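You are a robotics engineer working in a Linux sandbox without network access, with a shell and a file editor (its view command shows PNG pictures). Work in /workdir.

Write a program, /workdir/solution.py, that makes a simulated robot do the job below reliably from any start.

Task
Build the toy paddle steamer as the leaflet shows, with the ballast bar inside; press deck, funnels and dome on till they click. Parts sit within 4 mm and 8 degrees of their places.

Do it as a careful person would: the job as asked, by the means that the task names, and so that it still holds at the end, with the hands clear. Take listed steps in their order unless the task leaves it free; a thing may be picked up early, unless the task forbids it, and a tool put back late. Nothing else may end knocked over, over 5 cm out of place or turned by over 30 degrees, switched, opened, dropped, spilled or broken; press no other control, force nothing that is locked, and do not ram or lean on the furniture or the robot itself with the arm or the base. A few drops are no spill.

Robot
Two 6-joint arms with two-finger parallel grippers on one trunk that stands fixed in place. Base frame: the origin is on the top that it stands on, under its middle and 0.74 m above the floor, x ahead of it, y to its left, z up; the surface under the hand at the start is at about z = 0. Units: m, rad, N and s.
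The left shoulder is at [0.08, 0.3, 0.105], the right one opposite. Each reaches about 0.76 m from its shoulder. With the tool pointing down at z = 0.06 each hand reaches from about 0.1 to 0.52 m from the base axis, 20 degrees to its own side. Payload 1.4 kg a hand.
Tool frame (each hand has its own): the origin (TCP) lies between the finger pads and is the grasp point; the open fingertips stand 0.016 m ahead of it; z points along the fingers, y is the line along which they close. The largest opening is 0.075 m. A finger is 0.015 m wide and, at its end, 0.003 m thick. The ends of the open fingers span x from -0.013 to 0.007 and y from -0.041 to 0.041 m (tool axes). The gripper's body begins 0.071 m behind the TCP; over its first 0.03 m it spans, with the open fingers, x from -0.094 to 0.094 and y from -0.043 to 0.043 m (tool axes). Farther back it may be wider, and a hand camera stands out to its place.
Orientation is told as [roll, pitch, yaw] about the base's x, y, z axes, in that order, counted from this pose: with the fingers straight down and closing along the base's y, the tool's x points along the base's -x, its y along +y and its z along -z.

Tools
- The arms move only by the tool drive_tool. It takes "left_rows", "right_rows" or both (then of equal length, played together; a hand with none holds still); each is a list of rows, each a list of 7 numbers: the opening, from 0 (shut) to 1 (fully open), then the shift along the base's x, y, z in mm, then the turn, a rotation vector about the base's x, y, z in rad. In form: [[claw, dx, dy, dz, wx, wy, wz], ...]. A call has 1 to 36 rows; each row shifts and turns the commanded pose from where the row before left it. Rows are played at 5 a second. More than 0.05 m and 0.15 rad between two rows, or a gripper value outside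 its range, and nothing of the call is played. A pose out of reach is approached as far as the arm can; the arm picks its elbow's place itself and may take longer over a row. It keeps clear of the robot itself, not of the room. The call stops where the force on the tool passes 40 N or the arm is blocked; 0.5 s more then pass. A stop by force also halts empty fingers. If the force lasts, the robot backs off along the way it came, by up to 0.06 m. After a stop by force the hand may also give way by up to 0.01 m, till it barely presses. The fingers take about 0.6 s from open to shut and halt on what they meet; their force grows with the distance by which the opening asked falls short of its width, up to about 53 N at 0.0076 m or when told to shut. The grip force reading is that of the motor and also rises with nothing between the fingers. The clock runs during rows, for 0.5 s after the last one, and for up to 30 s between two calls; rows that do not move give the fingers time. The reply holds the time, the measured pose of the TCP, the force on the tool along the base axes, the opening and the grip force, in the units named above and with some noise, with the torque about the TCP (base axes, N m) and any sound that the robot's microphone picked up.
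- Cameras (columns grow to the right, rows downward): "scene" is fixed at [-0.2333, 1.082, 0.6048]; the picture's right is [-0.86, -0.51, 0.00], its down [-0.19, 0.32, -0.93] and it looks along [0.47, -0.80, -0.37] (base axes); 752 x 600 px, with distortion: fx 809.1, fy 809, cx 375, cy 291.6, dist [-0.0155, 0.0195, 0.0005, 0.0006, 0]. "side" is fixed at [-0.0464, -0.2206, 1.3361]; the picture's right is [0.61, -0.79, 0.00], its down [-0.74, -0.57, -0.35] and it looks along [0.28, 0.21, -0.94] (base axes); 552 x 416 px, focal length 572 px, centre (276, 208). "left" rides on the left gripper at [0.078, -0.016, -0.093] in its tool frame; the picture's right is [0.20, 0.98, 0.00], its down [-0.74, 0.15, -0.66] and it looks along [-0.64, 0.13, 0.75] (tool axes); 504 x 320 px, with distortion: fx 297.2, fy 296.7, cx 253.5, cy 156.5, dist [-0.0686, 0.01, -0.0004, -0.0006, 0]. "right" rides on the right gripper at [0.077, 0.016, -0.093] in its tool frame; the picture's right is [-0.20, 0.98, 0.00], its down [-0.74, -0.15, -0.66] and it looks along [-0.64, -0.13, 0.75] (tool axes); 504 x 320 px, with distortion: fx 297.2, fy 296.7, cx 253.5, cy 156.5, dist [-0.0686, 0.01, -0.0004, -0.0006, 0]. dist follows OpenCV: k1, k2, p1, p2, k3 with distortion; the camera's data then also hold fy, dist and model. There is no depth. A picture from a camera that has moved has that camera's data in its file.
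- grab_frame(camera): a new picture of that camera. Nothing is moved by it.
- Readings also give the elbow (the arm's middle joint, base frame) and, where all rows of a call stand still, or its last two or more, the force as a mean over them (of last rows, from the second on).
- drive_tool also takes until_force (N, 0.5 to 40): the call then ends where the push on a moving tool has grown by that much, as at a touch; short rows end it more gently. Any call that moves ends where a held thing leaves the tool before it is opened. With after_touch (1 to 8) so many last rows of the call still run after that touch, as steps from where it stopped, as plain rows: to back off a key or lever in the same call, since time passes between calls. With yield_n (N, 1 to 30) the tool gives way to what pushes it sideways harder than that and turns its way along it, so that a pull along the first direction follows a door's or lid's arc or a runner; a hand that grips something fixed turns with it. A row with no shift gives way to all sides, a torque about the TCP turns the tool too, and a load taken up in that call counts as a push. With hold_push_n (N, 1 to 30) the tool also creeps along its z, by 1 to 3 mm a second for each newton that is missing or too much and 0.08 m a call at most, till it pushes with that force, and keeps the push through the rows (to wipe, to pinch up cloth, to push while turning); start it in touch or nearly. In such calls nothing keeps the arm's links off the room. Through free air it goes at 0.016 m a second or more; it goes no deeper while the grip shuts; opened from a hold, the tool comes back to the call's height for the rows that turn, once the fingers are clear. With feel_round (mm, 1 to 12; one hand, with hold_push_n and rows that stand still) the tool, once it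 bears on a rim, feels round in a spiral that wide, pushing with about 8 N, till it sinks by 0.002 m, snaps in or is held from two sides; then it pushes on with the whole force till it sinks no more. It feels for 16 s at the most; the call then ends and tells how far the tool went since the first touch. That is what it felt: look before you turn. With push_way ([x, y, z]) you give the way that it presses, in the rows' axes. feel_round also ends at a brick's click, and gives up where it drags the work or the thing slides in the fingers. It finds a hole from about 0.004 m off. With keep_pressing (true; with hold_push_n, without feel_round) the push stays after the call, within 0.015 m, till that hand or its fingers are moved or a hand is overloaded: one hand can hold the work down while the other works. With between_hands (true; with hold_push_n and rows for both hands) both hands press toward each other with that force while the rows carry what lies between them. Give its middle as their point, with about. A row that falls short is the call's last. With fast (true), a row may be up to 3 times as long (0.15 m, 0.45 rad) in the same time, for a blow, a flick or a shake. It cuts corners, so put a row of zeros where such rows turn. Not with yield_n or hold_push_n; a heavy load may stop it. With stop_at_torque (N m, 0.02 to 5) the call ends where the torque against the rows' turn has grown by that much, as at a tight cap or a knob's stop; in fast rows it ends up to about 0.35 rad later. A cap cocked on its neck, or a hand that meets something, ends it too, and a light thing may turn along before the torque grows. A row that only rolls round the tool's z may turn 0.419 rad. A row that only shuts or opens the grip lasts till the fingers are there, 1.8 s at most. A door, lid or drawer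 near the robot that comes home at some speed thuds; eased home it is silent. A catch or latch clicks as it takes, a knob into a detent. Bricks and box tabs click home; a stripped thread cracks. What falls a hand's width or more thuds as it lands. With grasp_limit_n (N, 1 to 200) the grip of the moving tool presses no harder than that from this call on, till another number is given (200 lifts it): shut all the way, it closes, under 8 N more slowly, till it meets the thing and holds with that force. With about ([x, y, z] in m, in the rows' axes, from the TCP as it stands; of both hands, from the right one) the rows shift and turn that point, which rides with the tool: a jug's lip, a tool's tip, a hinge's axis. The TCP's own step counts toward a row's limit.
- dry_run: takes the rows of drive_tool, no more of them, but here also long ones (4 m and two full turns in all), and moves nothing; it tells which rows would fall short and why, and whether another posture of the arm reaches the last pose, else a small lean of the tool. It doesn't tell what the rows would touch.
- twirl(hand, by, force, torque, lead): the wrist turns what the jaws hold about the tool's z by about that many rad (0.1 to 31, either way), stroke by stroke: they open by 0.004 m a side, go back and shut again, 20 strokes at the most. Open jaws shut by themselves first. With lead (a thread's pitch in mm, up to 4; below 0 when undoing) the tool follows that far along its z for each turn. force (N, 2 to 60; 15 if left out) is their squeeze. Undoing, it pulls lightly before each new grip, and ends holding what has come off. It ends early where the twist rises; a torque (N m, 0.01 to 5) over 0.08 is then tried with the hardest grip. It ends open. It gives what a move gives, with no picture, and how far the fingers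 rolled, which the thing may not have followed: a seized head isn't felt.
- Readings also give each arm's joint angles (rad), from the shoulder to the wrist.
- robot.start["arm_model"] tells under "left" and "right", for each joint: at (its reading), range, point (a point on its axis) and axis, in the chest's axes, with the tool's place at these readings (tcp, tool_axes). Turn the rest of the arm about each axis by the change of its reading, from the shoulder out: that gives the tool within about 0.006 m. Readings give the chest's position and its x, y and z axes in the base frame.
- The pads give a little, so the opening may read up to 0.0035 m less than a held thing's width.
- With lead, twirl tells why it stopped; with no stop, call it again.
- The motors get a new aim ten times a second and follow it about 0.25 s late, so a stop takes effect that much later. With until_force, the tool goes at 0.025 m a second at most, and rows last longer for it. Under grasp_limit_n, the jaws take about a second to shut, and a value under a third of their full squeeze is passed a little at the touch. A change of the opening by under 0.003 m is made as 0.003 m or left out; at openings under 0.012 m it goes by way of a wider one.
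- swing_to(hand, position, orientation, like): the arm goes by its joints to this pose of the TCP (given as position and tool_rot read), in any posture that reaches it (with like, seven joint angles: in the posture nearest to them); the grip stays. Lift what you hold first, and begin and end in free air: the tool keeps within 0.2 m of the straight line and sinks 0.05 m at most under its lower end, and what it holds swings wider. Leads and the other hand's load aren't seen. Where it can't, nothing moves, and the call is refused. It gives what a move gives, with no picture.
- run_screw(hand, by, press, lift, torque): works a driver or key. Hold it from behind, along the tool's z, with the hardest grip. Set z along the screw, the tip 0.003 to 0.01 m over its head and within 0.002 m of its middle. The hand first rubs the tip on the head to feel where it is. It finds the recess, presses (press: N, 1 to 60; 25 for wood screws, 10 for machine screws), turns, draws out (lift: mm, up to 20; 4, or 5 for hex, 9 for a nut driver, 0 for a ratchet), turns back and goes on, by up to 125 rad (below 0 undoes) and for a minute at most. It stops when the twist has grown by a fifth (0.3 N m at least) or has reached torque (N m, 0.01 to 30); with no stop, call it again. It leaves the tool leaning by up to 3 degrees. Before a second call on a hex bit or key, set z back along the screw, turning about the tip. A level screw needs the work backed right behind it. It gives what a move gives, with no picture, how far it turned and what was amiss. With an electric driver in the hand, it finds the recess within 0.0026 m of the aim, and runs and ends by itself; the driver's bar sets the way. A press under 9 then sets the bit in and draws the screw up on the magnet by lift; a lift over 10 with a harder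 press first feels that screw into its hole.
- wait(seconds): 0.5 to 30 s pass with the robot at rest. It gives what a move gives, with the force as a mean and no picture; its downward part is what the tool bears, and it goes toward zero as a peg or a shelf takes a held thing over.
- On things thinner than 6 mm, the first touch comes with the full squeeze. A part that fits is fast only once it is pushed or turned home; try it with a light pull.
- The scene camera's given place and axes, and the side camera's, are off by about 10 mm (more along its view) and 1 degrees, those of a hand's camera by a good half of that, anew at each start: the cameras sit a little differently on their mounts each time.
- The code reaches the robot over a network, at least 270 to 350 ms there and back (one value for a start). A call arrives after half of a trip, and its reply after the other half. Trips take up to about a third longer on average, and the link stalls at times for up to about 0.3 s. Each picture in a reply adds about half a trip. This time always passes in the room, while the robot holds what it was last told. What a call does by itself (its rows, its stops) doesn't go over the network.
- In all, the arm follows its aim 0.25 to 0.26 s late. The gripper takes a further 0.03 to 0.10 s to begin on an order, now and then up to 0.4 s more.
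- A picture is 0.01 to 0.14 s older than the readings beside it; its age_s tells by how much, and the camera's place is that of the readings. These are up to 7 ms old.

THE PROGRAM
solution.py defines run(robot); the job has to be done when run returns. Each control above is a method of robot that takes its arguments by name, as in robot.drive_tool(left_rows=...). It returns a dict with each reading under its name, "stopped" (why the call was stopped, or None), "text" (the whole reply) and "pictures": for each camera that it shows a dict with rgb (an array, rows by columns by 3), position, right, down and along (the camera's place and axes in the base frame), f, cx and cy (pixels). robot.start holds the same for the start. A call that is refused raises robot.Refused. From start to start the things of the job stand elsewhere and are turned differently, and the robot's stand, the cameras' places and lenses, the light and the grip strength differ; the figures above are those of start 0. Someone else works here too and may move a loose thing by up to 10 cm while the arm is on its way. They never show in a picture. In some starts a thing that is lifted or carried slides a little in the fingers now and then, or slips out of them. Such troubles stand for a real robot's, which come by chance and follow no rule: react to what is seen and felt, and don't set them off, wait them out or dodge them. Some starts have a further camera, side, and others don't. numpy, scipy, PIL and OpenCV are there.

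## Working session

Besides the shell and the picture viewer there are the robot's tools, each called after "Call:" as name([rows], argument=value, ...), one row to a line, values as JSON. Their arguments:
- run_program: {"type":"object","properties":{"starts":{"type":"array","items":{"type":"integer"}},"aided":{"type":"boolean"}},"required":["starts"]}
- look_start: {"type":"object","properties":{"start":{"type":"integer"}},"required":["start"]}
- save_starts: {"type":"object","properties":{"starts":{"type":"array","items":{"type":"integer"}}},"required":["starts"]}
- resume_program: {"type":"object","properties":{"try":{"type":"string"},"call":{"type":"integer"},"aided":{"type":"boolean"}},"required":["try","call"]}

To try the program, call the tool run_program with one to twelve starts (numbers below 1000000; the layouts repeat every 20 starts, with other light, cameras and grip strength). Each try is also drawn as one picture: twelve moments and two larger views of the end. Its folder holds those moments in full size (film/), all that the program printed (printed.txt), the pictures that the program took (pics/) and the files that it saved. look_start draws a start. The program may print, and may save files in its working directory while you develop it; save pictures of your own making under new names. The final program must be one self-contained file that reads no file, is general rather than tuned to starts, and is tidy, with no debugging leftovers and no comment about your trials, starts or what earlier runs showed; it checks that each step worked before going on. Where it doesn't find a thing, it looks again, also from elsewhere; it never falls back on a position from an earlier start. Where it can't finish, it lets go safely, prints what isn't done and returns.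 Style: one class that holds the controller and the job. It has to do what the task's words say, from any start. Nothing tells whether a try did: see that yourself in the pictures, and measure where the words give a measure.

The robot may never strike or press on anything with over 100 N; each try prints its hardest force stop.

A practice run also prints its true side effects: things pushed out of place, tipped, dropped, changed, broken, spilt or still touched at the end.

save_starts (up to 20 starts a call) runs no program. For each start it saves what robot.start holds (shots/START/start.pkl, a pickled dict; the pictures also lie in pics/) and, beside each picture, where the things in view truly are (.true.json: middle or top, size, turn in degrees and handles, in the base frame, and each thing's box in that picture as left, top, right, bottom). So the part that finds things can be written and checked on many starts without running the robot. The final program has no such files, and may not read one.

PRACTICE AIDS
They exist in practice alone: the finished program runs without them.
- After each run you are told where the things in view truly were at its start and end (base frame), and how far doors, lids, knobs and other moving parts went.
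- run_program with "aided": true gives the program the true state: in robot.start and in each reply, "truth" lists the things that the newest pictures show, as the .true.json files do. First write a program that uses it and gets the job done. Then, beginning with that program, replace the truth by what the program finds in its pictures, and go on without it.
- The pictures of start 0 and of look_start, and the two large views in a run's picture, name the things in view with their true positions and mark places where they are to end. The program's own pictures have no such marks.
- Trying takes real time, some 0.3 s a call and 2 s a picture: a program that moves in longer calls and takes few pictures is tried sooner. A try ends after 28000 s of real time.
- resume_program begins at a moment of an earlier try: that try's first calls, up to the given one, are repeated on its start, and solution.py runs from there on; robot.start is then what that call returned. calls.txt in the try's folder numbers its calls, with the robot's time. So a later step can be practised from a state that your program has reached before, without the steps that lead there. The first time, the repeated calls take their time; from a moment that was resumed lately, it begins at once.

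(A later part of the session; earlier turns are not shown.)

```bash
cd /workdir && cat src/i_job.py
```

```text
    # -----------------------------------------------------------------------------------------
    # Handling a part
    # -----------------------------------------------------------------------------------------

    def widest_opening(self, arm, part, tools, least, most, margin):
        """How wide the fingers can stand open at these poses and keep that far off all but the part."""
        surroundings = self.surroundings(part)
        for opening in np.minimum(np.linspace(most, least, 5).round(3), FULL_OPENING):
            centres, radii = hand_balls(opening)
            placed = apply(tools, centres)
            room = np.minimum(surroundings.query(placed)[0] - margin, self.height_of(placed))
            if (room > radii).all() and self.own_room(arm, tools, opening).min() > 2 * margin:
                break
        return opening

    def approach(self, arm, part, tool, opening):
        """Brings the open fingers to a pose on a part, with a look from above and one from close by."""
        clear = backed_off(part, tool)
        above = lifted(self.pose_of(part) @ clear, [0, 0.02, 0.04])
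        wide = self.widest_opening(arm, part, above, opening, FULL_OPENING, 0.008)
        self.travel(arm, self.posture_for(arm, above[0]), wide)
        self.look(arm)
        if not part.seen:
            raise RuntimeError(f"the {part.name} is not where it was")
        arm.claw = opening / FULL_OPENING
        self.glide(arm, self.pose_of(part) @ clear)
        arm.way_out = self.pose_of(arm)
        self.glide(arm, self.pose_of(part) @ tool @ shift([0, 0, -0.003]), stride=0.003)
        self.look(arm)
        if part.seen is False:
            raise RuntimeError(f"the {part.name} is not between the fingers")
        tips = PAD + np.outer([-0.5, 0.5], [0, opening, 0])
        self.line_up(arm, self.posture_for(arm, self.pose_of(part) @ tool), tips, 0.001)

    def withdraw(self, arm):
        """Takes the open fingers back along their own length."""
        way_out, arm.way_out = arm.way_out, None
        if way_out is not None:
            self.glide(arm, way_out, stride=0.004)

    def pick_up(self, part, plan):
        """Grips a part, checks the grip by its width, and lifts it."""
        arm, tool = plan.arm, self.pose_of(part) @ plan.tool
        part.failed_grasps.append(tool)     # it has failed if the part is planned for here again
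        way_in = tool @ shift(np.outer([0, 0.015, 0.03], DOWN))
        opening = self.widest_opening(arm, part, way_in, plan.width + JAW_PLAY, plan.width + 2.6 * JAW_PLAY, 0.004)
        self.approach(arm, part, plan.tool, opening)
        self.set_opening(arm, 0)
        if not -0.004 < arm.opening - plan.width < 0.002:
            self.set_opening(arm, max(arm.opening, plan.width) + JAW_PLAY)
            raise RuntimeError(f"the fingers did not close on the {part.name}")
        missed = vector_of(inverse(plan.tool) @ self.relative(part, arm))
        arm.hold = inverse(plan.tool @ motion(missed * [1, 0, 1, 0, 1, 0]))
        arm.load, arm.way_out, arm.taken_from = part, None, self.pose_of(part)
        arm.chances = 2 if plan.stop is None else 1
        self.note_stand(part)
        self.put(part, arm, self.pose_of(arm) @ arm.hold, IN_HAND, tool)
        self.glide(arm, lifted(self.pose_of(arm), max(part.mouths[0] + HOVER, 0.025)), stride=0.003)

    def note_stand(self, part):
        """The holder that a part is taken from stays behind as an obstacle."""
        if part.in_stand:
            pose = self.pose_of(part) @ inverse(part.rests[0])
            place = shift([*pose[:2, 3], BOARD_TOP]) @ turn(Z, np.arctan2(-pose[0, 1], pose[1, 1]))
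            self.fixtures.append((part.stand, inverse(self.pose_of(self.board)) @ place))
            part.in_stand, part.shape = False, part.bare

    def handiest(self, arm, carrier, places):
        """Of places for the load on a carrier or the board, the one that suits the arm best, if any does."""
        part = arm.load
        places = (places[:, None] @ part.twins).reshape(-1, 4, 4)
        tools = self.pose_of(carrier) @ places @ inverse(arm.hold)
        widths = np.full(len(tools), round(arm.opening, 3))
        low, high = (0, part.mouths[0]) if carrier else (0.002, 0.002)
        costs = self.awkwardness(arm, lifted(tools, low), widths, high, self.surroundings(part),
                                 carrier and part.clicks)
        return places[costs.argmin()] if np.isfinite(costs.min()) else None

    def carry(self, arm, carrier, places):
        """Takes the load to well above the handiest of some places, and gives that place."""
        part, place = arm.load, self.handiest(arm, carrier, places)
        if place is None:
            raise RuntimeError(f"the {part.name} cannot be put down the way it is held")
        heights = (part.mouths[0] if carrier else 0.002) + np.arange(0.016, 0.07, 0.004)
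        above = lifted(self.pose_of(carrier) @ place @ inverse(arm.hold), heights)
        room = np.minimum(self.clearance(arm, above, self.surroundings(part)), 0.008)
        self.travel(arm, self.posture_for(arm, above[room.argmax()]))
        arm.carried_as = arm.hold
        return place

    def tool_for(self, arm, place):
        """Where the tool has to be for its load to be at a place on its carrier."""
        return self.pose_of(arm.load.carrier) @ place @ self.relative(arm.load, arm)

    def watch(self, arm):
        """Looks at the load and the boat; gives how much more of the boat's outline is found than missed."""
        part = arm.load
        self.look(arm)
        if part.seen is False or gap(part, arm.hold, arm.carried_as) > max(0.006, 0.15 * part.shape.radius):
            raise RuntimeError(f"the {part.name} has shifted in the fingers")
        return sum(thing.fit.length * (1 if thing.seen else -1)
                   for thing in self.things if self.aboard(thing) and thing.seen is not None)

    def sight_boat(self, arm):
        """Makes sure of where the boat is; a load that hides it is held out to either side."""
        if self.watch(arm) > WELL_SEEN:
            return
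        back, tool, found = arm.q, self.pose_of(arm), 0
        for side in (0.06, -0.06):
            self.travel(arm, self.posture_for(arm, lifted(tool, HOVER) @ shift([0, side, 0])))
            found += self.watch(arm)
        if found < WELL_SEEN:
            raise RuntimeError("the boat is not where it was")
        self.travel(arm, back)

    def hover(self, arm, place):
        """Lines the load up by sight just above a place on its carrier.

        Only the shoulder is left to move for the last millimetres, which keeps the aim.
        """
        tolerance = np.array([0.1 * MM + 0.35 * arm.load.play] * 2 + [HOVER / 2])
        self.sight_boat(arm)
        aside = (self.tool_for(arm, place) - self.pose_of(arm))[:3, 3] * [1, 1, 0]
        if norm(aside) > 0.004:
            self.glide(arm, shift(aside) @ self.pose_of(arm))
        for leniency in (1.2, 1.3, 1.5, 1.8, 2.2):
            goal = dipped(arm.side, self.posture_for(arm, self.tool_for(arm, place)), -HOVER)
            points = apply(self.relative(arm, arm.load), foot_of(arm.load, place))
            if norm(misses(arm.side, arm.q, goal, points, tolerance)).max() < leniency:
                return
            self.line_up(arm, goal, points, tolerance)
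            self.watch(arm)

    def foot_error(self, part, place):
        """How far the middle of a part's foot is beside a place, and its highest corner above it."""
        errors = apply(self.relative(part.carrier, part) - place, foot_of(part, place))
        return np.r_[errors[:, :2].mean(axis=0), errors[:, 2].max()]

    def bottom_out(self, arm, seat, depth):
        """Slides the load down a fit of that depth till it rests; tells whether it is seen in its seat."""
        part, level = arm.load, self.tool_for(arm, seat)[2, 3]
        left = self.pose_of(arm)[2, 3] - level
        if left > 0.008:
            self.glide(arm, lifted(self.pose_of(arm), 0.003 - left), stride=0.0025)
        self.sink(arm, level)
        self.unsettle(self.hull, TOUCHED)
        self.look(arm)
        return self.foot_error(part, seat)[2] < max(0.003 + 0.002 * part.clicks, 0.4 * depth)

    def enter(self, arm, seat, height):
        """Taps the load on a mouth above its seat, here and there, till it goes in.

        Each tap that fails rules out the spots where it began and ended.  It also shows by how much
        the camera misjudges the height, and so the distance along its line of sight.
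        """
        part, mouth = arm.load, lifted(seat, height)
        spots = part.play * np.mgrid[-5:5.1:0.25, -5:5.1:0.25, 0:1].reshape(3, -1).T
        open_yet, aim, biases = np.ones(len(spots)), np.zeros(3), [np.zeros(3)] * 2
        for _ in range(MOST_TAPS):
            self.hover(arm, shift(aim) @ mouth)
            above, hold = arm.q, arm.hold
            entered = self.sink(arm, self.tool_for(arm, mouth)[2, 3] - min(0.45 * height, 0.004))
            self.unsettle(self.hull, TOUCHED)
            self.look(arm)
            pushed_up = apply(self.pose_of(arm) @ (arm.hold - hold), foot_of(part, seat))[:, 2].mean()
            if entered and pushed_up < 0.002:
                if height > part.mouths[-1] or self.bottom_out(arm, seat, height):
                    return
            error = self.foot_error(part, mouth)
            sight = unit(mouth[:3, 3] - self.relative(part.carrier, arm.camera)[:3, 3])
            if abs(error[2]) < 0.004:
                biases.append(sight / min(sight[2], -0.4) * np.clip(error[2], -0.003, 0.003) * [1, 1, 0])
            for spot in (aim, error):
                open_yet *= 1 - 0.7 * np.exp(-(norm((spots - spot)[:, :2]) / part.play)**2)
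            off = (spots - np.mean(biases, axis=0)) @ (np.eye(3) - 0.6 * np.outer(sight, sight))
            aim = spots[np.argmax(open_yet / (1 + (norm(off[:, :2]) / MM)**2)**2)]
            self.line_up(arm, above, PAD[None], 0.002)
        raise RuntimeError(f"the {part.name} does not go into its place")

    def ways_in(self, arm, seat):
        """For each corner of a pocket, the handiest first: the two ways to it and the load's slanted pose."""
        part, mouth = arm.load, lifted(seat, arm.load.mouths[0])
        middle, options = apply(mouth, foot_of(part, mouth)).mean(axis=0), []
        for signs in np.array(list(product((1, -1), repeat=2))):
            along, across = signs * part.slant
            place = (shift(middle - [*0.004 * signs, 0]) @ turn(Y, along) @ turn(X, -across)
                     @ shift(-middle) @ mouth)
            room = joint_room(self.readings_for(arm, self.tool_for(arm, place)))
            options.append((room, (self.pose_of(part.carrier)[:3, :2] * signs).T, place))
        return [option[1:] for option in sorted(options, key=lambda option: -option[0])]

    def edge_in(self, arm, seat):
        """Dips a corner of the load into a pocket, walks it against two walls and lowers the rest."""
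        part = arm.load
        for (along, across), place in self.ways_in(arm, seat):
            self.sight_boat(arm)
            self.glide(arm, self.tool_for(arm, lifted(place, HOVER)), stride=0.003)
            self.watch(arm)
            tool = self.tool_for(arm, place)
            self.glide(arm, tool, stride=0.003)
            for way in (along, across):
                self.shuffle(arm, tool, way)
                tool[:3, 3] = self.pose_of(arm)[:3, 3] + 0.002 * way
            felt = shift(self.foot_error(part, seat) * [1, 1, 0]) @ seat
            self.glide(arm, self.tool_for(arm, felt), stride=0.004, bias=0.002 * (along + across))
            if self.bottom_out(arm, seat, part.mouths[0]):
                return
            self.glide(arm, lifted(self.pose_of(arm), 2 * HOVER), stride=0.003)
        raise RuntimeError(f"the {part.name} does not go into its place")

    def set_down(self, arm, pose):
        """Lowers the load onto the board, at a pose that it has been carried to, and lets go."""
        self.look(arm)
        self.glide(arm, lifted(pose @ self.relative(arm.load, arm), 0.005), stride=0.004)
        self.sink(arm)
        self.let_go(arm)

    def press(self, arm, part):
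        """Pushes straight down, harder and harder, till the part clicks or the fingers slide."""
        slack, height = self.slack(arm), self.pose_of(arm)[2, 3]
        for push in range(15, 51, 5):
            if part.clicked or norm(arm.force) > 33 or self.pose_of(arm)[2, 3] < height - 0.008:
                break
            self.drive(arm, [slack + push_lead(arm.side, arm.q, push)], pace=0.15, grasp_limit_n=200)
        self.drive(arm, [self.slack(arm)], pace=0.3)

    def let_go(self, arm):
        part, pose = arm.load, self.pose_of(arm.load)
        self.drive(arm, [self.slack(arm)], pace=0.1)
        arm.load, arm.way_out = None, pose @ backed_off(part, self.relative(part, arm))
        self.put(part, None, pose, LYING_ANYHOW)
        self.set_opening(arm, arm.opening + JAW_PLAY)
        self.withdraw(arm)

    def press_home(self, part):
        """Presses a part that lies in its place down with the fingertips."""
        heading, tilt = np.mgrid[0:2 * HALF:HALF / 12, -0.8:0.81:0.1].reshape(2, -1)
        tools = turn(Z, heading) @ turn(Y, tilt) @ FINGERS_DOWN
        touch = np.where(tools[:, 2, :1] < 0.1, [5.9, 0, 13.7], [-6.8, 0, 12.4]) * MM
        tools = lifted(shift(part.pressed_at * [1, 0, 1]) @ tools @ shift(-touch), 0.004)
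        placed, widths = self.pose_of(part) @ tools, np.full(len(tools), 2 * part.pressed_at[1])
        costs = np.array([self.awkwardness(arm, placed, widths, HOVER, self.surroundings(), True)
                          for arm in self.arms]) + self.tried_before(part.failed_grasps, placed)
        if np.isinf(costs.min()):
            raise RuntimeError(f"no hand can press on the {part.name}")
        arm, tool = self.arms[costs.min(axis=1).argmin()], tools[costs.min(axis=0).argmin()]
        part.failed_grasps.append(self.pose_of(part) @ tool)
        self.approach(arm, part, tool, widths[0])
        self.sink(arm)
        part.presses += 1
        self.press(arm, part)
        self.withdraw(arm)
        self.inspect(part, arm)

    # -----------------------------------------------------------------------------------------
    # The job
    # -----------------------------------------------------------------------------------------

    def seat_of(self, part):
        return self.pose_of(part.carrier) @ part.seat

    def off_seat(self, part):
        """How far a part is from its place: a shift in its carrier's axes, and an angle."""
        pose = self.relative(part.carrier, part)
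        turns = inverse(part.seat @ part.twins) @ pose
        angles = norm(vector_of(turns)[:, 3:])
        angle = np.arccos(min(turns[:, 2, 2].max(), 1)) if is_round(part) else angles.min()
        return point_of(pose - part.seat, part.shape.centre), angle

    def in_place(self, part):
        """The distance of shining steel is hard to judge, but it only lies low and level in its pocket."""
        offset, angle = self.off_seat(part)
        top, due = [apply(pose, part.shape.corners)[:, 2].max()
                    for pose in (self.relative(part.carrier, part), part.seat)]
        farthest, steepest = (0.007, 0.07) if is_steel(part) else (0.0035, 0.12)
        return norm(offset[:2]) < farthest and abs(top - due) < 0.004 and angle < steepest

    def inspect(self, part, arm):
        """Looks at a part that was put on, from two sides; it counts as loose unless it sits in its place."""
        self.put(part, part.carrier, self.seat_of(part), RELEASED)
        self.unsettle(self.hull, TOUCHED)
        views = [self.look(arm)]
        sightings = int(bool(part.seen))
        while sightings < 2 and len(views) < 5:
            self.view_from_side(part, [arm], views)
            sightings += bool(part.seen)
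            if part.seen is False and not part.clicked:
                self.put(part, part.carrier, self.seat_of(part), LYING_ANYHOW)
                sightings = int(bool(self.track(views[-1], part)))
        if not part.clicked and (sightings < 2 or not self.in_place(part)):
            self.put(part, None, self.pose_of(part), LYING_ANYHOW)

    def put_on(self, arm):
        """Takes the load to its seat, presses it if it has to click, lets go and looks at it."""
        part = arm.load
        seat = self.carry(arm, part.carrier, part.seat[None])
        if part.slant:
            self.edge_in(arm, seat)
        else:
            for height in part.mouths:
                self.enter(arm, seat, height)
        if part.clicks:
            self.press(arm, part)
        self.let_go(arm)
        self.inspect(part, arm)

    def mount(self, part):
        """Brings a part from wherever it is to its seat, or to a stop on the way there."""
        if part.parent is None:
            self.locate(part)
            plan = self.plan(part)
            self.pick_up(part, plan)
            if plan.stop is not None:
                self.set_down(plan.arm, self.carry(plan.arm, None, plan.stop[None]))
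        for arm in self.arms:
            if arm.load is part:
                self.put_on(arm)
        if self.aboard(part) and not self.done(part):
            self.press_home(part)
        if self.done(part):
            self.settle(part)

    def done(self, part):
        """A part that stays silent under three of the hardest presses can be pressed no further."""
        return self.aboard(part) and (part.clicked or not part.clicks or part.presses >= 3)

    def undone(self):
        return [part for part in self.parts if not self.done(part)]

    def check_boat(self):
        """Looks the boat over from several sides, and has a close look at what seems out of place."""
        aboard = [part for part in self.parts if self.aboard(part)]
        held_down = [name for part in aboard for name in (part.carrier.name, part.covers)]
        views, doubts = [], np.zeros(len(aboard))
        for _ in range(4):
            self.view_boat(views)
            if self.hull.seen:
                doubts += [{None: 0, True: -1, False: 2}[part.seen] for part in aboard]
        for part, doubt in zip(aboard, doubts):
            if doubt > 0 and not part.clicked and part.name not in held_down:
                self.inspect(part, self.viewpoint(part, self.free_arms(), [])[0])

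    def put_aside(self, arm):
        """Puts the load down at a free spot: squarely if the hand can manage that, else as it hangs."""
        stops = np.array(self.stops_for(arm.load, self.surroundings(arm.load)) + [arm.taken_from])
        if self.handiest(arm, None, stops) is None:
            tools = (shift(stops[::4, None, :3, 3]) @ ROUND[::3] @ FINGERS_DOWN).reshape(-1, 4, 4)
            lowest = apply(tools @ arm.hold, arm.load.shape.corners)[..., 2].min(axis=1)
            lowest = np.minimum(lowest, point_of(tools, TIP)[:, 2] - 0.002)
            stops = lifted(tools @ arm.hold, BOARD_TOP - lowest)
        self.set_down(arm, self.carry(arm, None, stops))

    def clear_off(self):
        """Parks the arms, and notices a load that has fallen out of the fingers."""
        for arm in self.arms:
            if arm.load:
                self.set_opening(arm, 0)
            if arm.load and arm.opening < 0.003:
                part, pose, arm.load = arm.load, self.pose_of(arm.load), None
                fall = self.height_of(apply(pose, part.shape.corners)).min()
                self.put(part, None, lifted(pose, -fall), LYING_ANYHOW)
            self.withdraw(arm)
            self.travel(arm, PARKED)

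    def recover(self):
        """After a mishap, finds out anew how things stand; a grip that has failed twice is given up."""
        self.clear_off()
        if self.at_work.parent is None:
            self.locate(self.at_work)       # first of all, as it may hide parts of the boat
        self.check_boat()
        if self.at_work.tries % 3 == 0:
            self.find_parts(self.survey())
        for arm in self.arms:
            arm.chances -= 1
            if arm.load and (arm.chances < 1 or arm.load is not self.undone()[0]):
                self.put_aside(arm)

    def work(self):
        """Puts the parts on in the leaflet's order, till all are on or one has failed too often."""
        mishap = False
        while self.undone() and self.undone()[0].tries < MOST_TRIES:
            try:
                self.undone()[0].tries += 1
                if mishap:
                    self.recover()
                self.at_work, mishap = self.undone()[0], False
                self.mount(self.at_work)
                if not self.undone():
                    self.check_boat()
            except self.troubles as trouble:
                print(f"Mishap: {trouble}")
                mishap = True

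    def build(self):
        try:
            self.get_bearings()
            self.fence_off()
            self.work()
        except self.troubles as trouble:
            print(f"Giving up: {trouble}")
        for arm in self.arms:
            with suppress(*self.troubles):
                self.clear_off()
                if arm.load:
                    self.put_aside(arm)
                    self.clear_off()
        left = [part.name for part in self.parts if not self.aboard(part) or part.clicks != part.clicked]
        print("Not on, or not heard to click: " + ", ".join(left) if left else "The steamer is built.")


def run(robot):
    SteamerBuilder(robot).build()
```

```bash
cd /workdir && cat src/f_find.py
```

```text
    # -----------------------------------------------------------------------------------------
    # Finding things
    # -----------------------------------------------------------------------------------------

    def on_board(self, points):
        """How far points are inside the work board's rim; below zero they are beside it."""
        if self.board.local is None:
            return np.ones(points.shape[:-1])
        board = self.pose_of(self.board)
        return (BOARD_HALF - np.abs((points - board[:3, 3]) @ board[:3, :2])).min(axis=-1)

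    def way_to_lie(self, thing, pose, eye):
        """For a guess made at the board's height: flat on it, flat on the table, or aslant."""
        rim = self.on_board(apply(pose, thing.shape.corners))
        if not thing.stand and rim.min() > 0.004:
            return pose, LYING_FLAT
        if not thing.stand and rim.max() < -0.01:
            ray = point_of(pose, thing.shape.centre) - eye
            return shift(-ray / ray[2] * BOARD_TOP) @ pose, LYING_FLAT
        return pose, LYING_ANYHOW

    def weigh(self, thing, pose, deviations, views):
        """Follows a guess through several views and adds up what speaks for it."""
        covariance = leeway(thing, pose, deviations)
        length = found = holes = 0
        for view in views:
            expected = inverse(view.camera) @ pose
            doubt = covariance + leeway(thing, pose, view.error) + match_error(thing, expected)
            fit = match(view, thing.shape, expected, doubt, self.scene(view, thing))
            if fit:
                length, found = length + fit.length, found + fit.length * merit(fit)
            if found <= 0.8 * IN_SIGHT * length:
                break
            if fit and merit(fit) > IN_SIGHT:
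                shades = hole_shades(view, thing.shape, fit.pose, self.scene(view, thing))
                holes += np.interp(shades, [0.65, 0.95], [12, -20]).sum()
                change = vector_of(inverse(expected) @ fit.pose)
                pose = pose @ motion(covariance @ np.linalg.solve(doubt, change))
                covariance = covariance - learned(covariance, doubt, fit)
        return Record(pose=pose, deviations=deviations, share=found / (length + 4),
                      evidence=found - IN_SIGHT * length + holes)

    def recognise(self, thing, views, rests, allowed, on_boat=False):
        """The poses at which the views may show a thing, the likeliest first."""
        tried = []
        for view, level in product(views, LEDGES if on_boat else [BOARD_TOP]):
            free = free_pixels(view, [view.fingers] if on_boat else self.scene(view, thing))
            tried += [(*guess, view) for guess in guesses(view, thing, rests, level, free, allowed)]
        tried.sort(key=lambda guess: -guess[0])
        taken, results = [], []
        for score, pose, view in tried:
            most, weakest = (8, 0.7) if any(result.share > 0.68 for result in results) else (30, 0.5)
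            if len(taken) >= most or score < max(0.2, weakest * tried[0][0]):
                break
            if on_boat and buried(thing.shape, pose, self.solids(thing)):
                continue
            if all(gap(thing, pose, other) > 0.5 * thing.shape.radius for other in taken):
                taken.append(pose)
                in_turn = [view] + [other for other in views if other is not view]
                way = (pose, LYING_ANYHOW) if on_boat else self.way_to_lie(thing, pose, view.camera[:3, 3])
                results.append(self.weigh(thing, *way, in_turn))
        return sorted(results, key=lambda result: -result.evidence)

    def mosaic(self, views, points, measure):
        """The mean of a map of the views at points in space; zero where none shows them."""
        total, count = np.zeros((2, *points.shape[:-1]))
        for view in views:
            cells = cells_of(view, project(view, apply(inverse(view.camera), points)))
            shown = free_pixels(view, self.scene(view)).take(cells)
            total, count = total + shown * measure(view).take(cells), count + shown
        return total / np.maximum(count, 1)

    def find_furniture(self, views):
        """Finds the grey work board, and the leaflet that leans back from its far edge."""
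        cell = 0.004
        floor = np.moveaxis(np.mgrid[0.1:0.7:cell, -0.7:0.7:cell, BOARD_TOP:1][..., 0], 0, -1)
        grey = self.mosaic(views, floor, lambda view: (view.paints[WOOD] < 0.4) - 0.5)
        votes = cv2.blur(grey, tuple((2 * BOARD_HALF[::-1] / cell).astype(int)),
                         borderType=cv2.BORDER_CONSTANT)
        board = shift(floor.reshape(-1, 3)[votes.argmax()] * [1, 1, 0])
        self.put(self.board, None, board, np.array([5, 5, 0.1, 0.3, 0.3, 15]) * 0.001)

        leaning = shift([BOARD_HALF[0] + 0.003, 0, 0]) @ turn(Y, 0.47)
        sheet = np.moveaxis(np.mgrid[0:1, -0.6:0.6:cell, 0.03:0.15:cell][:, 0], 0, -1)
        printed = self.mosaic(views, apply(board @ leaning, sheet), lambda view: cv2.dilate(
            np.float32(view.edges.max(axis=0) > 0.8), np.ones((15, 15))) - 0.55)
        votes = np.convolve(printed.mean(axis=1), np.ones(int(0.42 / cell)), "same")
        self.leaflet = shift([0, sheet[votes.argmax(), 0, 1], 0]) @ leaning
        self.fixtures.append((solid((WHITE, box((0, 4), 215, (0, 305)))), self.leaflet))

    def within_reach(self, places):
        """Tells of places on the table whether they are in front of the robot and the leaflet."""
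        free = (np.abs(places[:, 0] - 0.36) < 0.28) & (np.abs(places[:, 1]) < 0.6)
        if self.board.local is not None:
            foot = (self.pose_of(self.board) @ self.leaflet)[:3, 3]
            free &= (places[:, 0] < foot[0]) | (np.abs(places[:, 1] - foot[1]) > 0.21)
        return free

    def over_boat(self, places):
        return (np.abs(apply(inverse(self.pose_of(self.hull)), places)[:, :2]) < [0.15, 0.055]).all(axis=1)

    def fence_off(self):
        """Keeps the hands off the ends of the table beyond the kit, where other things lie."""
        points = np.vstack([apply(self.pose_of(thing), thing.shape.corners) for thing in self.known()])
        bank = np.vstack([box((0, 650), (65, 200), (0,)), box((0, 650), (125, 200), (80,))])
        banks = solid(*[(BLACK, (bank + [0, (side * points[:, 1]).max() / MM, 0]) * [1, side, 1])
                        for side in (1, -1)])
        self.fences.append(thinned(banks.points, 0.008))

    # -----------------------------------------------------------------------------------------
    # Looking
    # -----------------------------------------------------------------------------------------

    def centre_of(self, thing):
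        return point_of(self.pose_of(thing), thing.shape.centre)

    def aboard(self, thing):
        return thing is self.hull or (thing.local is not None and thing.parent is thing.carrier is not None)

    def free_arms(self):
        return [arm for arm in self.arms if not arm.load]

    def look(self, arm, skip=None):
        """Takes a picture with a hand's camera and matches the load, the boat and what lies near."""
        picture = self.robot.grab_frame(camera=arm.hand)["pictures"][arm.hand]
        arm.q = backward(arm.side, read_camera(picture) @ inverse(arm.camera.local))
        view, tool = self.new_view(arm, picture), self.pose_of(arm)
        for thing in self.things:
            thing.seen = None
        if arm.load:
            self.put(arm.load, arm, tool @ arm.hold, IN_HAND, tool)
            arm.load.seen = self.track(view, arm.load, SLID, tool)
            if arm.load.seen is False and arm.opening < 0.01:
                arm.load.seen = self.track(view, arm.load, SWUNG)
            hold = self.relative(arm, arm.load)
            if arm.load.seen and (arm.load.fit.surprise > 8 or gap(arm.load, arm.hold, hold) > 0.003):
                arm.hold = hold
        for thing in self.known():
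            near = norm(self.centre_of(thing) - tool[:3, 3]) < 0.13 + thing.shape.radius
            loose = thing.parent is None and thing is not self.board
            if thing is not skip and (self.aboard(thing) or loose and near):
                thing.seen = self.track(view, thing, NUDGED if loose else None)
        return view

    def survey(self):
        """Looks over the whole table with the cameras of the free hands."""
        views = []
        for arm in self.free_arms():
            for q in LOOKOUTS:
                self.travel(arm, q, 0.002)
                views.append(self.look(arm))
            self.travel(arm, PARKED)
        return views

    def viewpoint(self, thing, arms, earlier):
        """The arm and posture for a clear view of a thing, from another side than earlier views."""
        target, radius = self.centre_of(thing), thing.shape.radius
        surroundings = self.surroundings()
        outward, lean, roll = np.mgrid[-0.4:1:0.2, -0.3:0.4:0.3, -1.9:2:0.38].reshape(3, -1)
        options = []
        for arm in arms:
            heading = np.arctan2(target[1] - 0.3 * arm.side, target[0] - 0.06)
            aim = point_of(arm.camera.local, (0.16 + radius) * unit(np.array([0, -0.15, 1])))
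            tools = (shift(target) @ turn(Z, heading) @ turn(Y, -outward) @ turn(X, lean)
                     @ turn(Z, roll) @ FINGERS_DOWN @ shift(-aim))
            q = self.readings_for(arm, tools)
            sight = unit(point_of(tools, arm.camera.local[:3, 3]) - target)
            line = target + sight[:, None] * (radius + np.linspace(0.012, 0.15, 15))[:, None]
            cost = (3 * np.abs(np.arcsin(sight[:, 2]) - 0.9) + 0.15 * norm(q - arm.q)
                    + 100 * np.maximum(0.05 - joint_room(q), 0)
                    + ramp(self.at_work.tries, 2, 6) * self.dice.random(len(q))
                    + 20 * ramp(self.clearance(arm, tools, surroundings), 0.025, 0.005)
                    + 2 * ramp(surroundings.query(line, eps=0.1)[0].min(axis=1), 0.012, 0.002))
            for view in earlier:
                cost += 4 * ramp(sight @ unit(view.camera[:3, 3] - target), 0.6, 1)
            options.append((cost.min(), arm, self.posture_for(arm, tools[cost.argmin()])))
        return min(options, key=lambda option: option[0])[1:]

    def view_from_side(self, thing, arms, views, skip=None):
        """Adds a close view of a thing, from a new side, to the views."""
        arm, q = self.viewpoint(thing, arms, views)
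        self.travel(arm, q, FULL_OPENING)
        views.append(self.look(arm, skip))

    def examine(self, part, pose):
        """Has a close look at where a part seems to be, till it is clear how it lies; tells whether it is there."""
        def rank(result):
            usual = ((result.pose @ part.twins)[:, 2, :3] @ part.rests[:part.usual, 2, :3].T).max() > 0.7
            return result.evidence * (1 + 0.1 * (result.deviations is LYING_FLAT) + 0.2 * usual)

        self.put(part, None, pose, LYING_ANYHOW)
        centre, views = self.centre_of(part), []
        turned_over = shift(part.shape.centre) @ UPSIDE_DOWN @ shift(-part.shape.centre)
        self.view_from_side(part, self.arms, views, skip=part)
        while len(views) < 4:
            self.view_from_side(part, [views[0].arm], views, skip=part)
            results = self.recognise(part, views, part.rests, lambda places: norm((places - centre)[:, :2]) < 0.03)
            results += [self.weigh(part, guess, LYING_ANYHOW, views) for guess in (pose, pose @ turned_over)]
            best = max(results, key=rank)
            rivals = [rank(result) for result in results if gap(part, result.pose, best.pose) > 0.015]
            if best.share < IN_SIGHT or rank(best) > max(rivals, default=0) + 12:
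                break
        self.put(part, None, best.pose, best.deviations)
        if best.share > IN_SIGHT + 0.12 * is_steel(part) and self.track(views[-1], part):
            return True
        part.local = None
        return False

    def view_boat(self, views):
        """Adds a view of the boat from a new side to the views; searches for the boat if it is not there."""
        self.view_from_side(self.hull, self.free_arms(), views)
        if not (self.hull.seen or self.find_boat(views) or self.find_boat(views + self.survey())):
            raise RuntimeError("the boat is nowhere to be seen")

    def whereabouts(self, part):
        """Yields poses where a part may be: where it was, then what a search of the table or the boat turns up."""
        if part.local is not None:
            yield self.pose_of(part)
        for guess in self.recognise(part, self.survey(), part.rests, self.within_reach)[:4]:
            yield guess.pose
        views = []
        for _ in range(3):
            self.view_boat(views)
        for guess in self.recognise(part, views, part.rests, self.over_boat, on_boat=True)[:2]:
            yield guess.pose

    def locate(self, part):
        if not any(self.examine(part, pose) for pose in self.whereabouts(part)):
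            raise RuntimeError(f"the {part.name} is nowhere to be seen")

    def find_boat(self, views):
        """Looks for the hull, with all that is on it, anywhere on the board; tells whether it is there."""
        aboard = [part for part in self.parts if self.aboard(part)]
        placed = [(self.hull, np.eye(4))] + [(part, self.relative(self.hull, part)) for part in aboard]
        boat = item("boat", solid(*[(piece.paint, apply(pose, piece.corners) / MM)
                                    for thing, pose in placed for piece in thing.shape.pieces]))
        boat.members = [thing.name for thing, _ in placed]
        found = self.recognise(boat, views, boat.rests, self.within_reach)
        found += [self.weigh(boat, guess.pose, SHOVED, views) for guess in found[:4]]
        found.sort(key=lambda guess: -guess.evidence)
        if not found or found[0].share < STILL_THERE:
            return False
        pose = found[0].pose
        pose = shift([*pose[:2, 3], BOARD_TOP]) @ turn(Z, np.arctan2(pose[1, 0], pose[0, 0]))
        self.put(self.hull, None, pose, SHOVED)
        return True

    def find_parts(self, views):
        """Notes where the views show the loose parts, the brightly painted ones first.

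        A part whose place is known is only moved on clearly better evidence.
        """
        for part in sorted(self.parts, key=lambda part: part.shape.pieces[0].paint):
            if part.parent is not None:
                continue
            for guess in self.recognise(part, views, part.rests[:part.usual], self.within_reach)[:1]:
                if part.local is not None:
                    old = self.weigh(part, self.pose_of(part), LYING_FLAT, views)
                    if guess.share < IN_SIGHT + 0.1 or guess.evidence < old.evidence + 10:
                        continue
                self.put(part, None, guess.pose, guess.deviations)

    def first_views(self, lookouts):
        """Pictures from high up, taken while nothing is known about the table."""
        views = []
        for arm in self.arms:
            self.follow(arm, [LOOKOUTS[2]])
            arm.grey = colour_cast(self.robot.grab_frame(camera=arm.hand)["pictures"][arm.hand])
            for q in lookouts:
                self.follow(arm, [q])
                views.append(self.look(arm))
                views[-1].error = FIRST_VIEW_ERROR
            self.follow(arm, [PARKED])
        return views

    def get_bearings(self):
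        """Finds the hull, which both arms take their bearings from, and then all other things."""
        for arm in self.arms:
            self.track(self.new_view(arm, self.robot.start["pictures"][arm.hand]), arm.fingers)
        for arm in self.arms:
            arm.claw = 0.002 / FULL_OPENING
            self.follow(arm, [PARKED])
        if not any(self.find_boat(self.first_views(LOOKOUTS[some])) for some in ([2, 1], [0, 3, 4])):
            raise RuntimeError("the hull is nowhere to be seen")
        for arm in self.arms:
            self.travel(arm, LOOKOUTS[2])
            views = [self.look(arm)]
            for _ in range(2):
                self.view_from_side(self.hull, [arm], views)
        views = self.survey()
        self.find_furniture(views)
        self.find_parts(views)
```

Call:
run_program(starts=[121,122])

```text
start 121: the program ran to its end; ended at 1001 s after 425 calls; force stops 0; side effects: none; picture: runs/027_start121/film.png
truly, at the start (base frame, m): ballast bar middle [0.411, 0.377, 0.017], turned 155.0 degrees; paddle wheel middle [0.22, 0.329, 0.036], turned -90.0 degrees; toy cabin middle [0.189, 0.443, 0.023], turned 118.0 degrees; cabin roof middle [0.415, -0.07, 0.03], turned -90.0 degrees; toy wheelhouse middle [0.284, -0.193, 0.028], turned 83.0 degrees; toy lifebuoy middle [0.152, -0.229, 0.01], turned 20.0 degrees; toy barrel middle [0.342, -0.203, 0.022], turned 156.0 degrees; toy mast middle [0.225, -0.06, 0.049], turned -90.0 degrees; toy deck middle [0.454, 0.451, 0.04], turned 175.0 degrees; toy funnel middle [0.397, 0.026, 0.02], turned 37.0 degrees; toy funnel middle [0.437, 0.145, 0.02], turned -95.0 degrees; wheelhouse dome middle [0.461, -0.237, 0.016], turned 97.0 degrees; grey work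 board middle [0.315, 0.13, 0.02], turned -90.0 degrees; toy hull middle [0.295, 0.131, 0.037], turned -90.0 degrees; paddle steamer leaflet middle [0.573, 0.107, 0.133], turned -90.0 degrees; yellow t-shirt middle [0.274, 0.664, 0.032], its own corners (two of the hem, then the upper outer ends) [[0.185, 0.656, 0.002], [0.259, 0.669, 0.001], [0.318, 0.566, 0.001], [0.215, 0.74, 0.001]], the middle of its top edge [0.361, 0.641, 0.002], 22% lying open
truly, at the end (base frame, m): ballast bar middle [0.293, 0.138, 0.023], turned 90.0 degrees; paddle wheel middle [0.294, 0.262, 0.043], turned -90.0 degrees; toy cabin middle [0.189, 0.443, 0.023], turned 118.0 degrees; cabin roof middle [0.415, -0.07, 0.03], turned -90.0 degrees; toy wheelhouse middle [0.284, -0.193, 0.028], turned 83.0 degrees; toy lifebuoy middle [0.136, -0.298, 0.005], turned 17.0 degrees; toy barrel middle [0.342, -0.203, 0.022], turned 156.0 degrees; toy mast middle [0.225, -0.06, 0.049], turned -90.0 degrees; toy deck middle [0.293, 0.138, 0.068], turned -90.0 degrees; toy funnel middle [0.396, 0.029, 0.02], turned 111.0 degrees; toy funnel middle [0.44, 0.144, 0.02], turned -24.0 degrees; wheelhouse dome middle [0.462, -0.238, 0.016], turned 97.0 degrees; yellow t-shirt middle [0.274, 0.664, 0.032], its own corners (two of the hem, then the upper outer ends) [[0.185, 0.656, 0.002], [0.259, 0.669, 0.001], [0.318, 0.566, 0.001], [0.215, 0.74, 0.001]], the middle of its top edge [0.361, 0.641, 0.002], 22% lying open; grey work board middle [0.315, 0.13, 0.02], turned -90.0 degrees; toy hull middle [0.293, 0.133, 0.037], turned -90.0 degrees
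Mishap: the lifebuoy has shifted in the fingers
Mishap: the lifebuoy has shifted in the fingers
Mishap: the right arm stopped: stopped in row 21 (right hand): the arm was blocked (arm near the robot's body); the commanded pose is now the measured one
Mishap: the right arm stopped: out of reach
Mishap: the right arm stopped: out of reach
Mishap: the right arm stopped: out of reach
Mishap: the right arm stopped: out of reach
Mishap: the right arm stopped: out of reach
Mishap: the right arm stopped: out of reach
Mishap: the right arm stopped: out of reach
Mishap: the right arm stopped: out of reach
Mishap: the right arm stopped: out of reach
Mishap: the right arm stopped: out of reach
Mishap: the right arm stopped: out of reach
Mishap: the right arm stopped: out of reach
Mishap: the right arm stopped: out of reach
Mishap: the right arm stopped: out of reach
Mishap: the right arm stopped: out of reach
Mishap: the right arm stopped: out of reach
Mishap: the right arm stopped: out of reach
Mishap: the right arm stopped: out of reach
Mishap: the right arm stopped: out of reach
Mishap: the right arm stopped: out of reach
Mishap: the right arm stopped: out of reach
Mishap: the right arm stopped: out of reach
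Not on, or not heard to click: lifebuoy, barrel, cabin, roof, rear funnel, front funnel, wheelhouse, dome, mast

start 122: the program ran to its end; ended at 1585 s after 762 calls; force stops 0; side effects: none; picture: runs/027_start122/film.png
truly, at the start (base frame, m): ballast bar middle [0.179, 0.142, 0.017], turned -93.0 degrees; paddle wheel middle [0.22, 0.229, 0.036], turned -90.0 degrees; toy cabin middle [0.295, 0.363, 0.023], turned 83.0 degrees; cabin roof middle [0.415, -0.17, 0.03], turned -90.0 degrees; toy wheelhouse middle [0.181, -0.259, 0.028], turned -105.0 degrees; toy lifebuoy middle [0.339, -0.333, 0.013], turned -91.0 degrees; toy barrel middle [0.45, -0.307, 0.022], turned -155.0 degrees; toy mast middle [0.225, -0.16, 0.049], turned -90.0 degrees; toy deck middle [0.395, 0.239, 0.04], turned 96.0 degrees; toy funnel middle [0.409, -0.031, 0.02], turned 7.0 degrees; toy funnel middle [0.282, -0.144, 0.02], turned -175.0 degrees; wheelhouse dome middle [0.256, -0.277, 0.018], turned 149.0 degrees; grey work board middle [0.315, 0.03, 0.02], turned -90.0 degrees; paddle steamer leaflet middle [0.565, 0.03, 0.133], turned -90.0 degrees; yellow t-shirt middle [0.274, 0.564, 0.032], its own corners (two of the hem, then the upper outer ends) [[0.185, 0.556, 0.002], [0.259, 0.569, 0.001], [0.318, 0.466, 0.001], [0.215, 0.64, 0.001]], the middle of its top edge [0.361, 0.541, 0.002], 22% lying open; toy hull middle [0.295, 0.031, 0.037], turned -90.0 degrees
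truly, at the end (base frame, m): ballast bar middle [0.294, 0.043, 0.023], turned -91.0 degrees; paddle wheel middle [0.293, 0.167, 0.043], turned 91.0 degrees; toy cabin middle [0.295, 0.038, 0.063], turned -89.0 degrees; cabin roof middle [0.295, 0.039, 0.088], turned -89.0 degrees; toy wheelhouse middle [0.296, 0.003, 0.105], turned -179.0 degrees; toy lifebuoy middle [0.294, 0.112, 0.054], turned 59.0 degrees; toy barrel middle [0.295, -0.031, 0.062], turned -64.0 degrees; toy mast middle [0.295, -0.075, 0.087], turned -85.0 degrees; toy deck middle [0.294, 0.043, 0.068], turned -89.0 degrees; toy funnel middle [0.294, 0.077, 0.108], turned -172.0 degrees; toy funnel middle [0.294, 0.037, 0.108], turned -174.0 degrees; wheelhouse dome middle [0.296, 0.003, 0.125], turned -165.0 degrees; yellow t-shirt middle [0.274, 0.564, 0.032], its own corners (two of the hem, then the upper outer ends) [[0.185, 0.556, 0.002], [0.259, 0.569, 0.001], [0.318, 0.466, 0.001], [0.215, 0.64, 0.001]], the middle of its top edge [0.361, 0.541, 0.002], 22% lying open
Mishap: the left arm stopped: stopped in row 7 (left hand): the held thing left the tool; the commanded pose is now the measured one
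The steamer is built.
```

View /workdir/runs/027_start121/film.png

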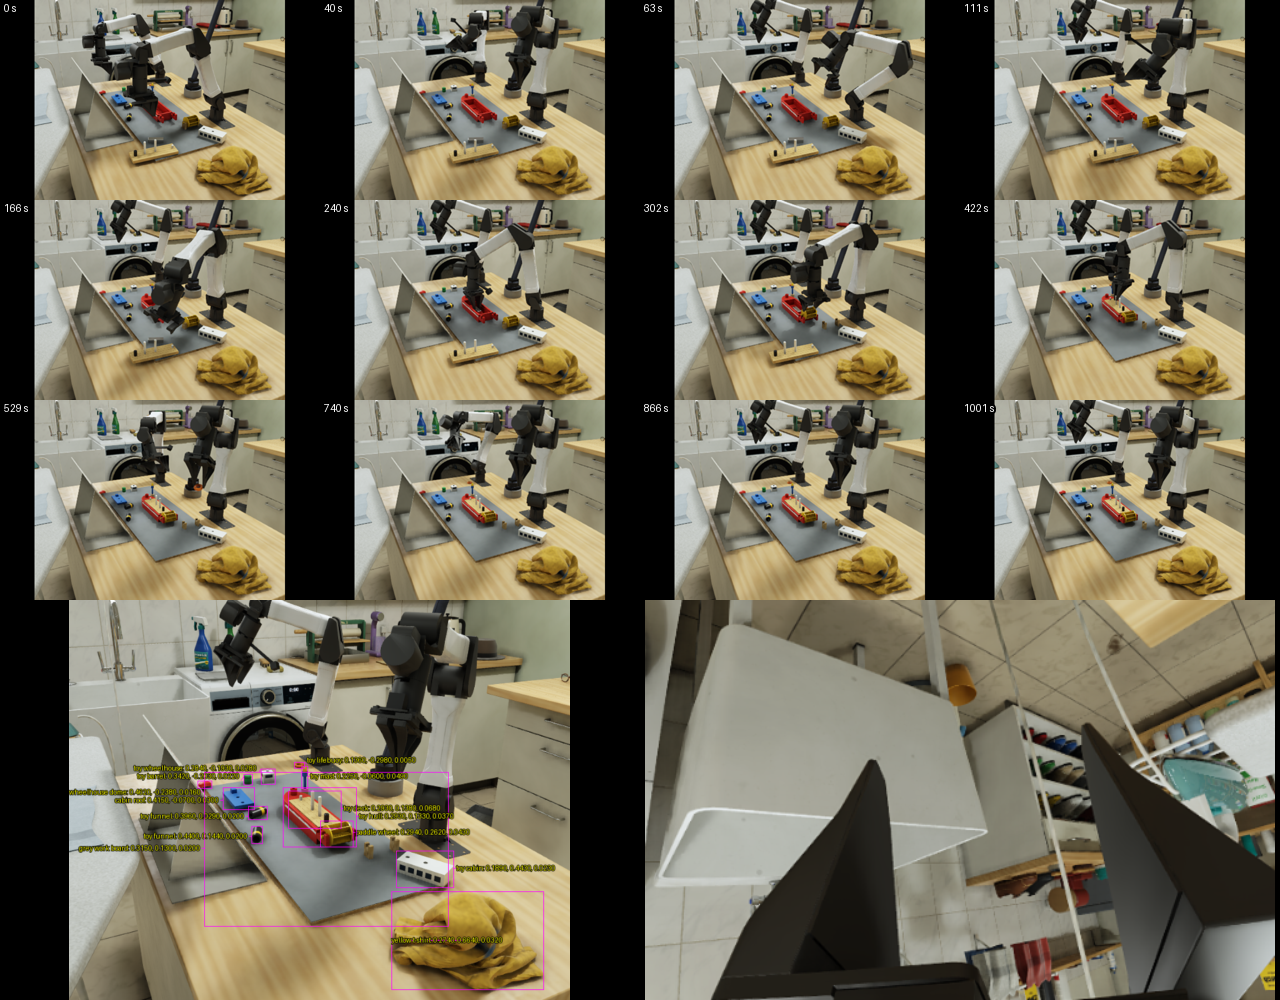

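```bash
cd /workdir && ls runs/027_start121 runs/027_start121/pics | head -40; ls runs/027_start121/pics | tail -30; tail -130 runs/027_start121/calls.txt | cut -c1-220
```

```text
runs/027_start121:
calls.txt
film
film.png
pics
printed.txt
solution.py

runs/027_start121/pics:
000_left.json
000_left.png
000_right.json
000_right.png
000_scene.json
000_scene.png
000_side.json
000_side.png
005_left.json
005_left.png
008_left.json
008_left.png
011_left.json
011_left.png
015_right.json
015_right.png
018_right.json
018_right.png
021_right.json
021_right.png
026_left.json
026_left.png
029_left.json
029_left.png
031_left.json
031_left.png
036_right.json
036_right.png
038_right.json
038_right.png
041_right.json
310_right.json
310_right.png
312_right.json
312_right.png
316_left.json
316_left.png
327_right.json
327_right.png
330_right.json
330_right.png
334_left.json
334_left.png
336_left.json
336_left.png
338_left.json
338_left.png
340_left.json
340_left.png
342_left.json
342_left.png
345_right.json
345_right.png
347_right.json
347_right.png
350_right.json
350_right.png
352_right.json
352_right.png
354_right.json
354_right.png
296 717.8 s drive_tool
297 718.2 s grab_frame
298 722.8 s drive_tool
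299 727.9 s drive_tool
300 728.2 s grab_frame
301 731.4 s drive_tool
302 731.8 s grab_frame
303 739.9 s drive_tool
304 740.2 s grab_frame
305 743.0 s drive_tool
306 743.4 s grab_frame
307 745.5 s drive_tool
308 745.9 s grab_frame
309 750.5 s drive_tool
310 756.1 s drive_tool
311 757.6 s drive_tool
312 758.6 s swing_to
313 764.4 s drive_tool
314 765.5 s swing_to
315 769.9 s drive_tool
316 771.4 s drive_tool
317 772.5 s swing_to
318 776.7 s drive_tool
319 777.8 s swing_to
320 781.0 s drive_tool
321 782.6 s drive_tool
322 783.7 s swing_to
323 787.4 s drive_tool
324 788.5 s swing_to
325 791.2 s drive_tool
326 792.7 s drive_tool
327 793.9 s swing_to
328 797.4 s drive_tool
329 798.5 s swing_to
330 801.1 s drive_tool
331 802.6 s drive_tool
332 803.8 s swing_to
333 807.4 s drive_tool
334 808.5 s swing_to
335 811.8 s drive_tool
336 813.3 s drive_tool
337 814.4 s swing_to
338 818.3 s drive_tool
339 819.4 s swing_to
340 822.7 s drive_tool
341 824.2 s drive_tool
342 825.3 s swing_to
343 828.5 s drive_tool
344 829.7 s swing_to
345 833.4 s drive_tool
346 834.9 s drive_tool
347 835.9 s swing_to
348 839.6 s drive_tool
349 840.7 s swing_to
350 843.4 s drive_tool
351 844.9 s drive_tool
352 846.0 s swing_to
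353 847.5 s drive_tool
354 849.0 s drive_tool
355 850.1 s swing_to
356 852.8 s drive_tool
357 853.9 s swing_to
358 858.2 s drive_tool
359 859.7 s drive_tool
360 860.7 s swing_to
361 864.9 s drive_tool
362 866.1 s swing_to
363 869.5 s drive_tool
364 871.0 s drive_tool
365 872.1 s swing_to
366 876.2 s drive_tool
367 877.4 s swing_to
368 880.8 s drive_tool
369 882.3 s drive_tool
370 883.4 s swing_to
371 887.5 s drive_tool
372 888.6 s swing_to
373 892.1 s drive_tool
374 893.6 s drive_tool
375 894.7 s swing_to
376 898.8 s drive_tool
377 899.9 s swing_to
378 902.4 s drive_tool
379 903.9 s drive_tool
380 905.1 s swing_to
381 908.3 s drive_tool
382 909.4 s swing_to
383 913.2 s drive_tool
384 914.7 s drive_tool
385 915.8 s swing_to
386 920.1 s drive_tool
387 921.2 s swing_to
388 924.4 s drive_tool
389 926.0 s drive_tool
390 927.1 s swing_to
391 931.0 s drive_tool
392 932.2 s swing_to
393 935.3 s drive_tool
394 936.9 s drive_tool
395 938.0 s swing_to
396 941.3 s drive_tool
397 942.5 s swing_to
398 945.2 s drive_tool
399 946.8 s drive_tool
400 947.9 s swing_to
401 951.3 s drive_tool
402 952.4 s swing_to
403 957.2 s drive_tool
404 958.7 s drive_tool
405 959.8 s swing_to
406 965.0 s drive_tool
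407 966.1 s swing_to
408 969.2 s drive_tool
409 970.7 s drive_tool
410 971.8 s swing_to
411 975.1 s drive_tool
412 976.3 s swing_to
413 978.7 s drive_tool
414 980.3 s drive_tool
415 981.4 s swing_to
416 984.5 s drive_tool
417 985.6 s swing_to
418 988.9 s drive_tool
419 990.4 s drive_tool
420 991.5 s swing_to
421 993.0 s drive_tool
422 994.6 s drive_tool
423 995.7 s swing_to
424 999.4 s drive_tool
425 1000.5 s swing_to
```

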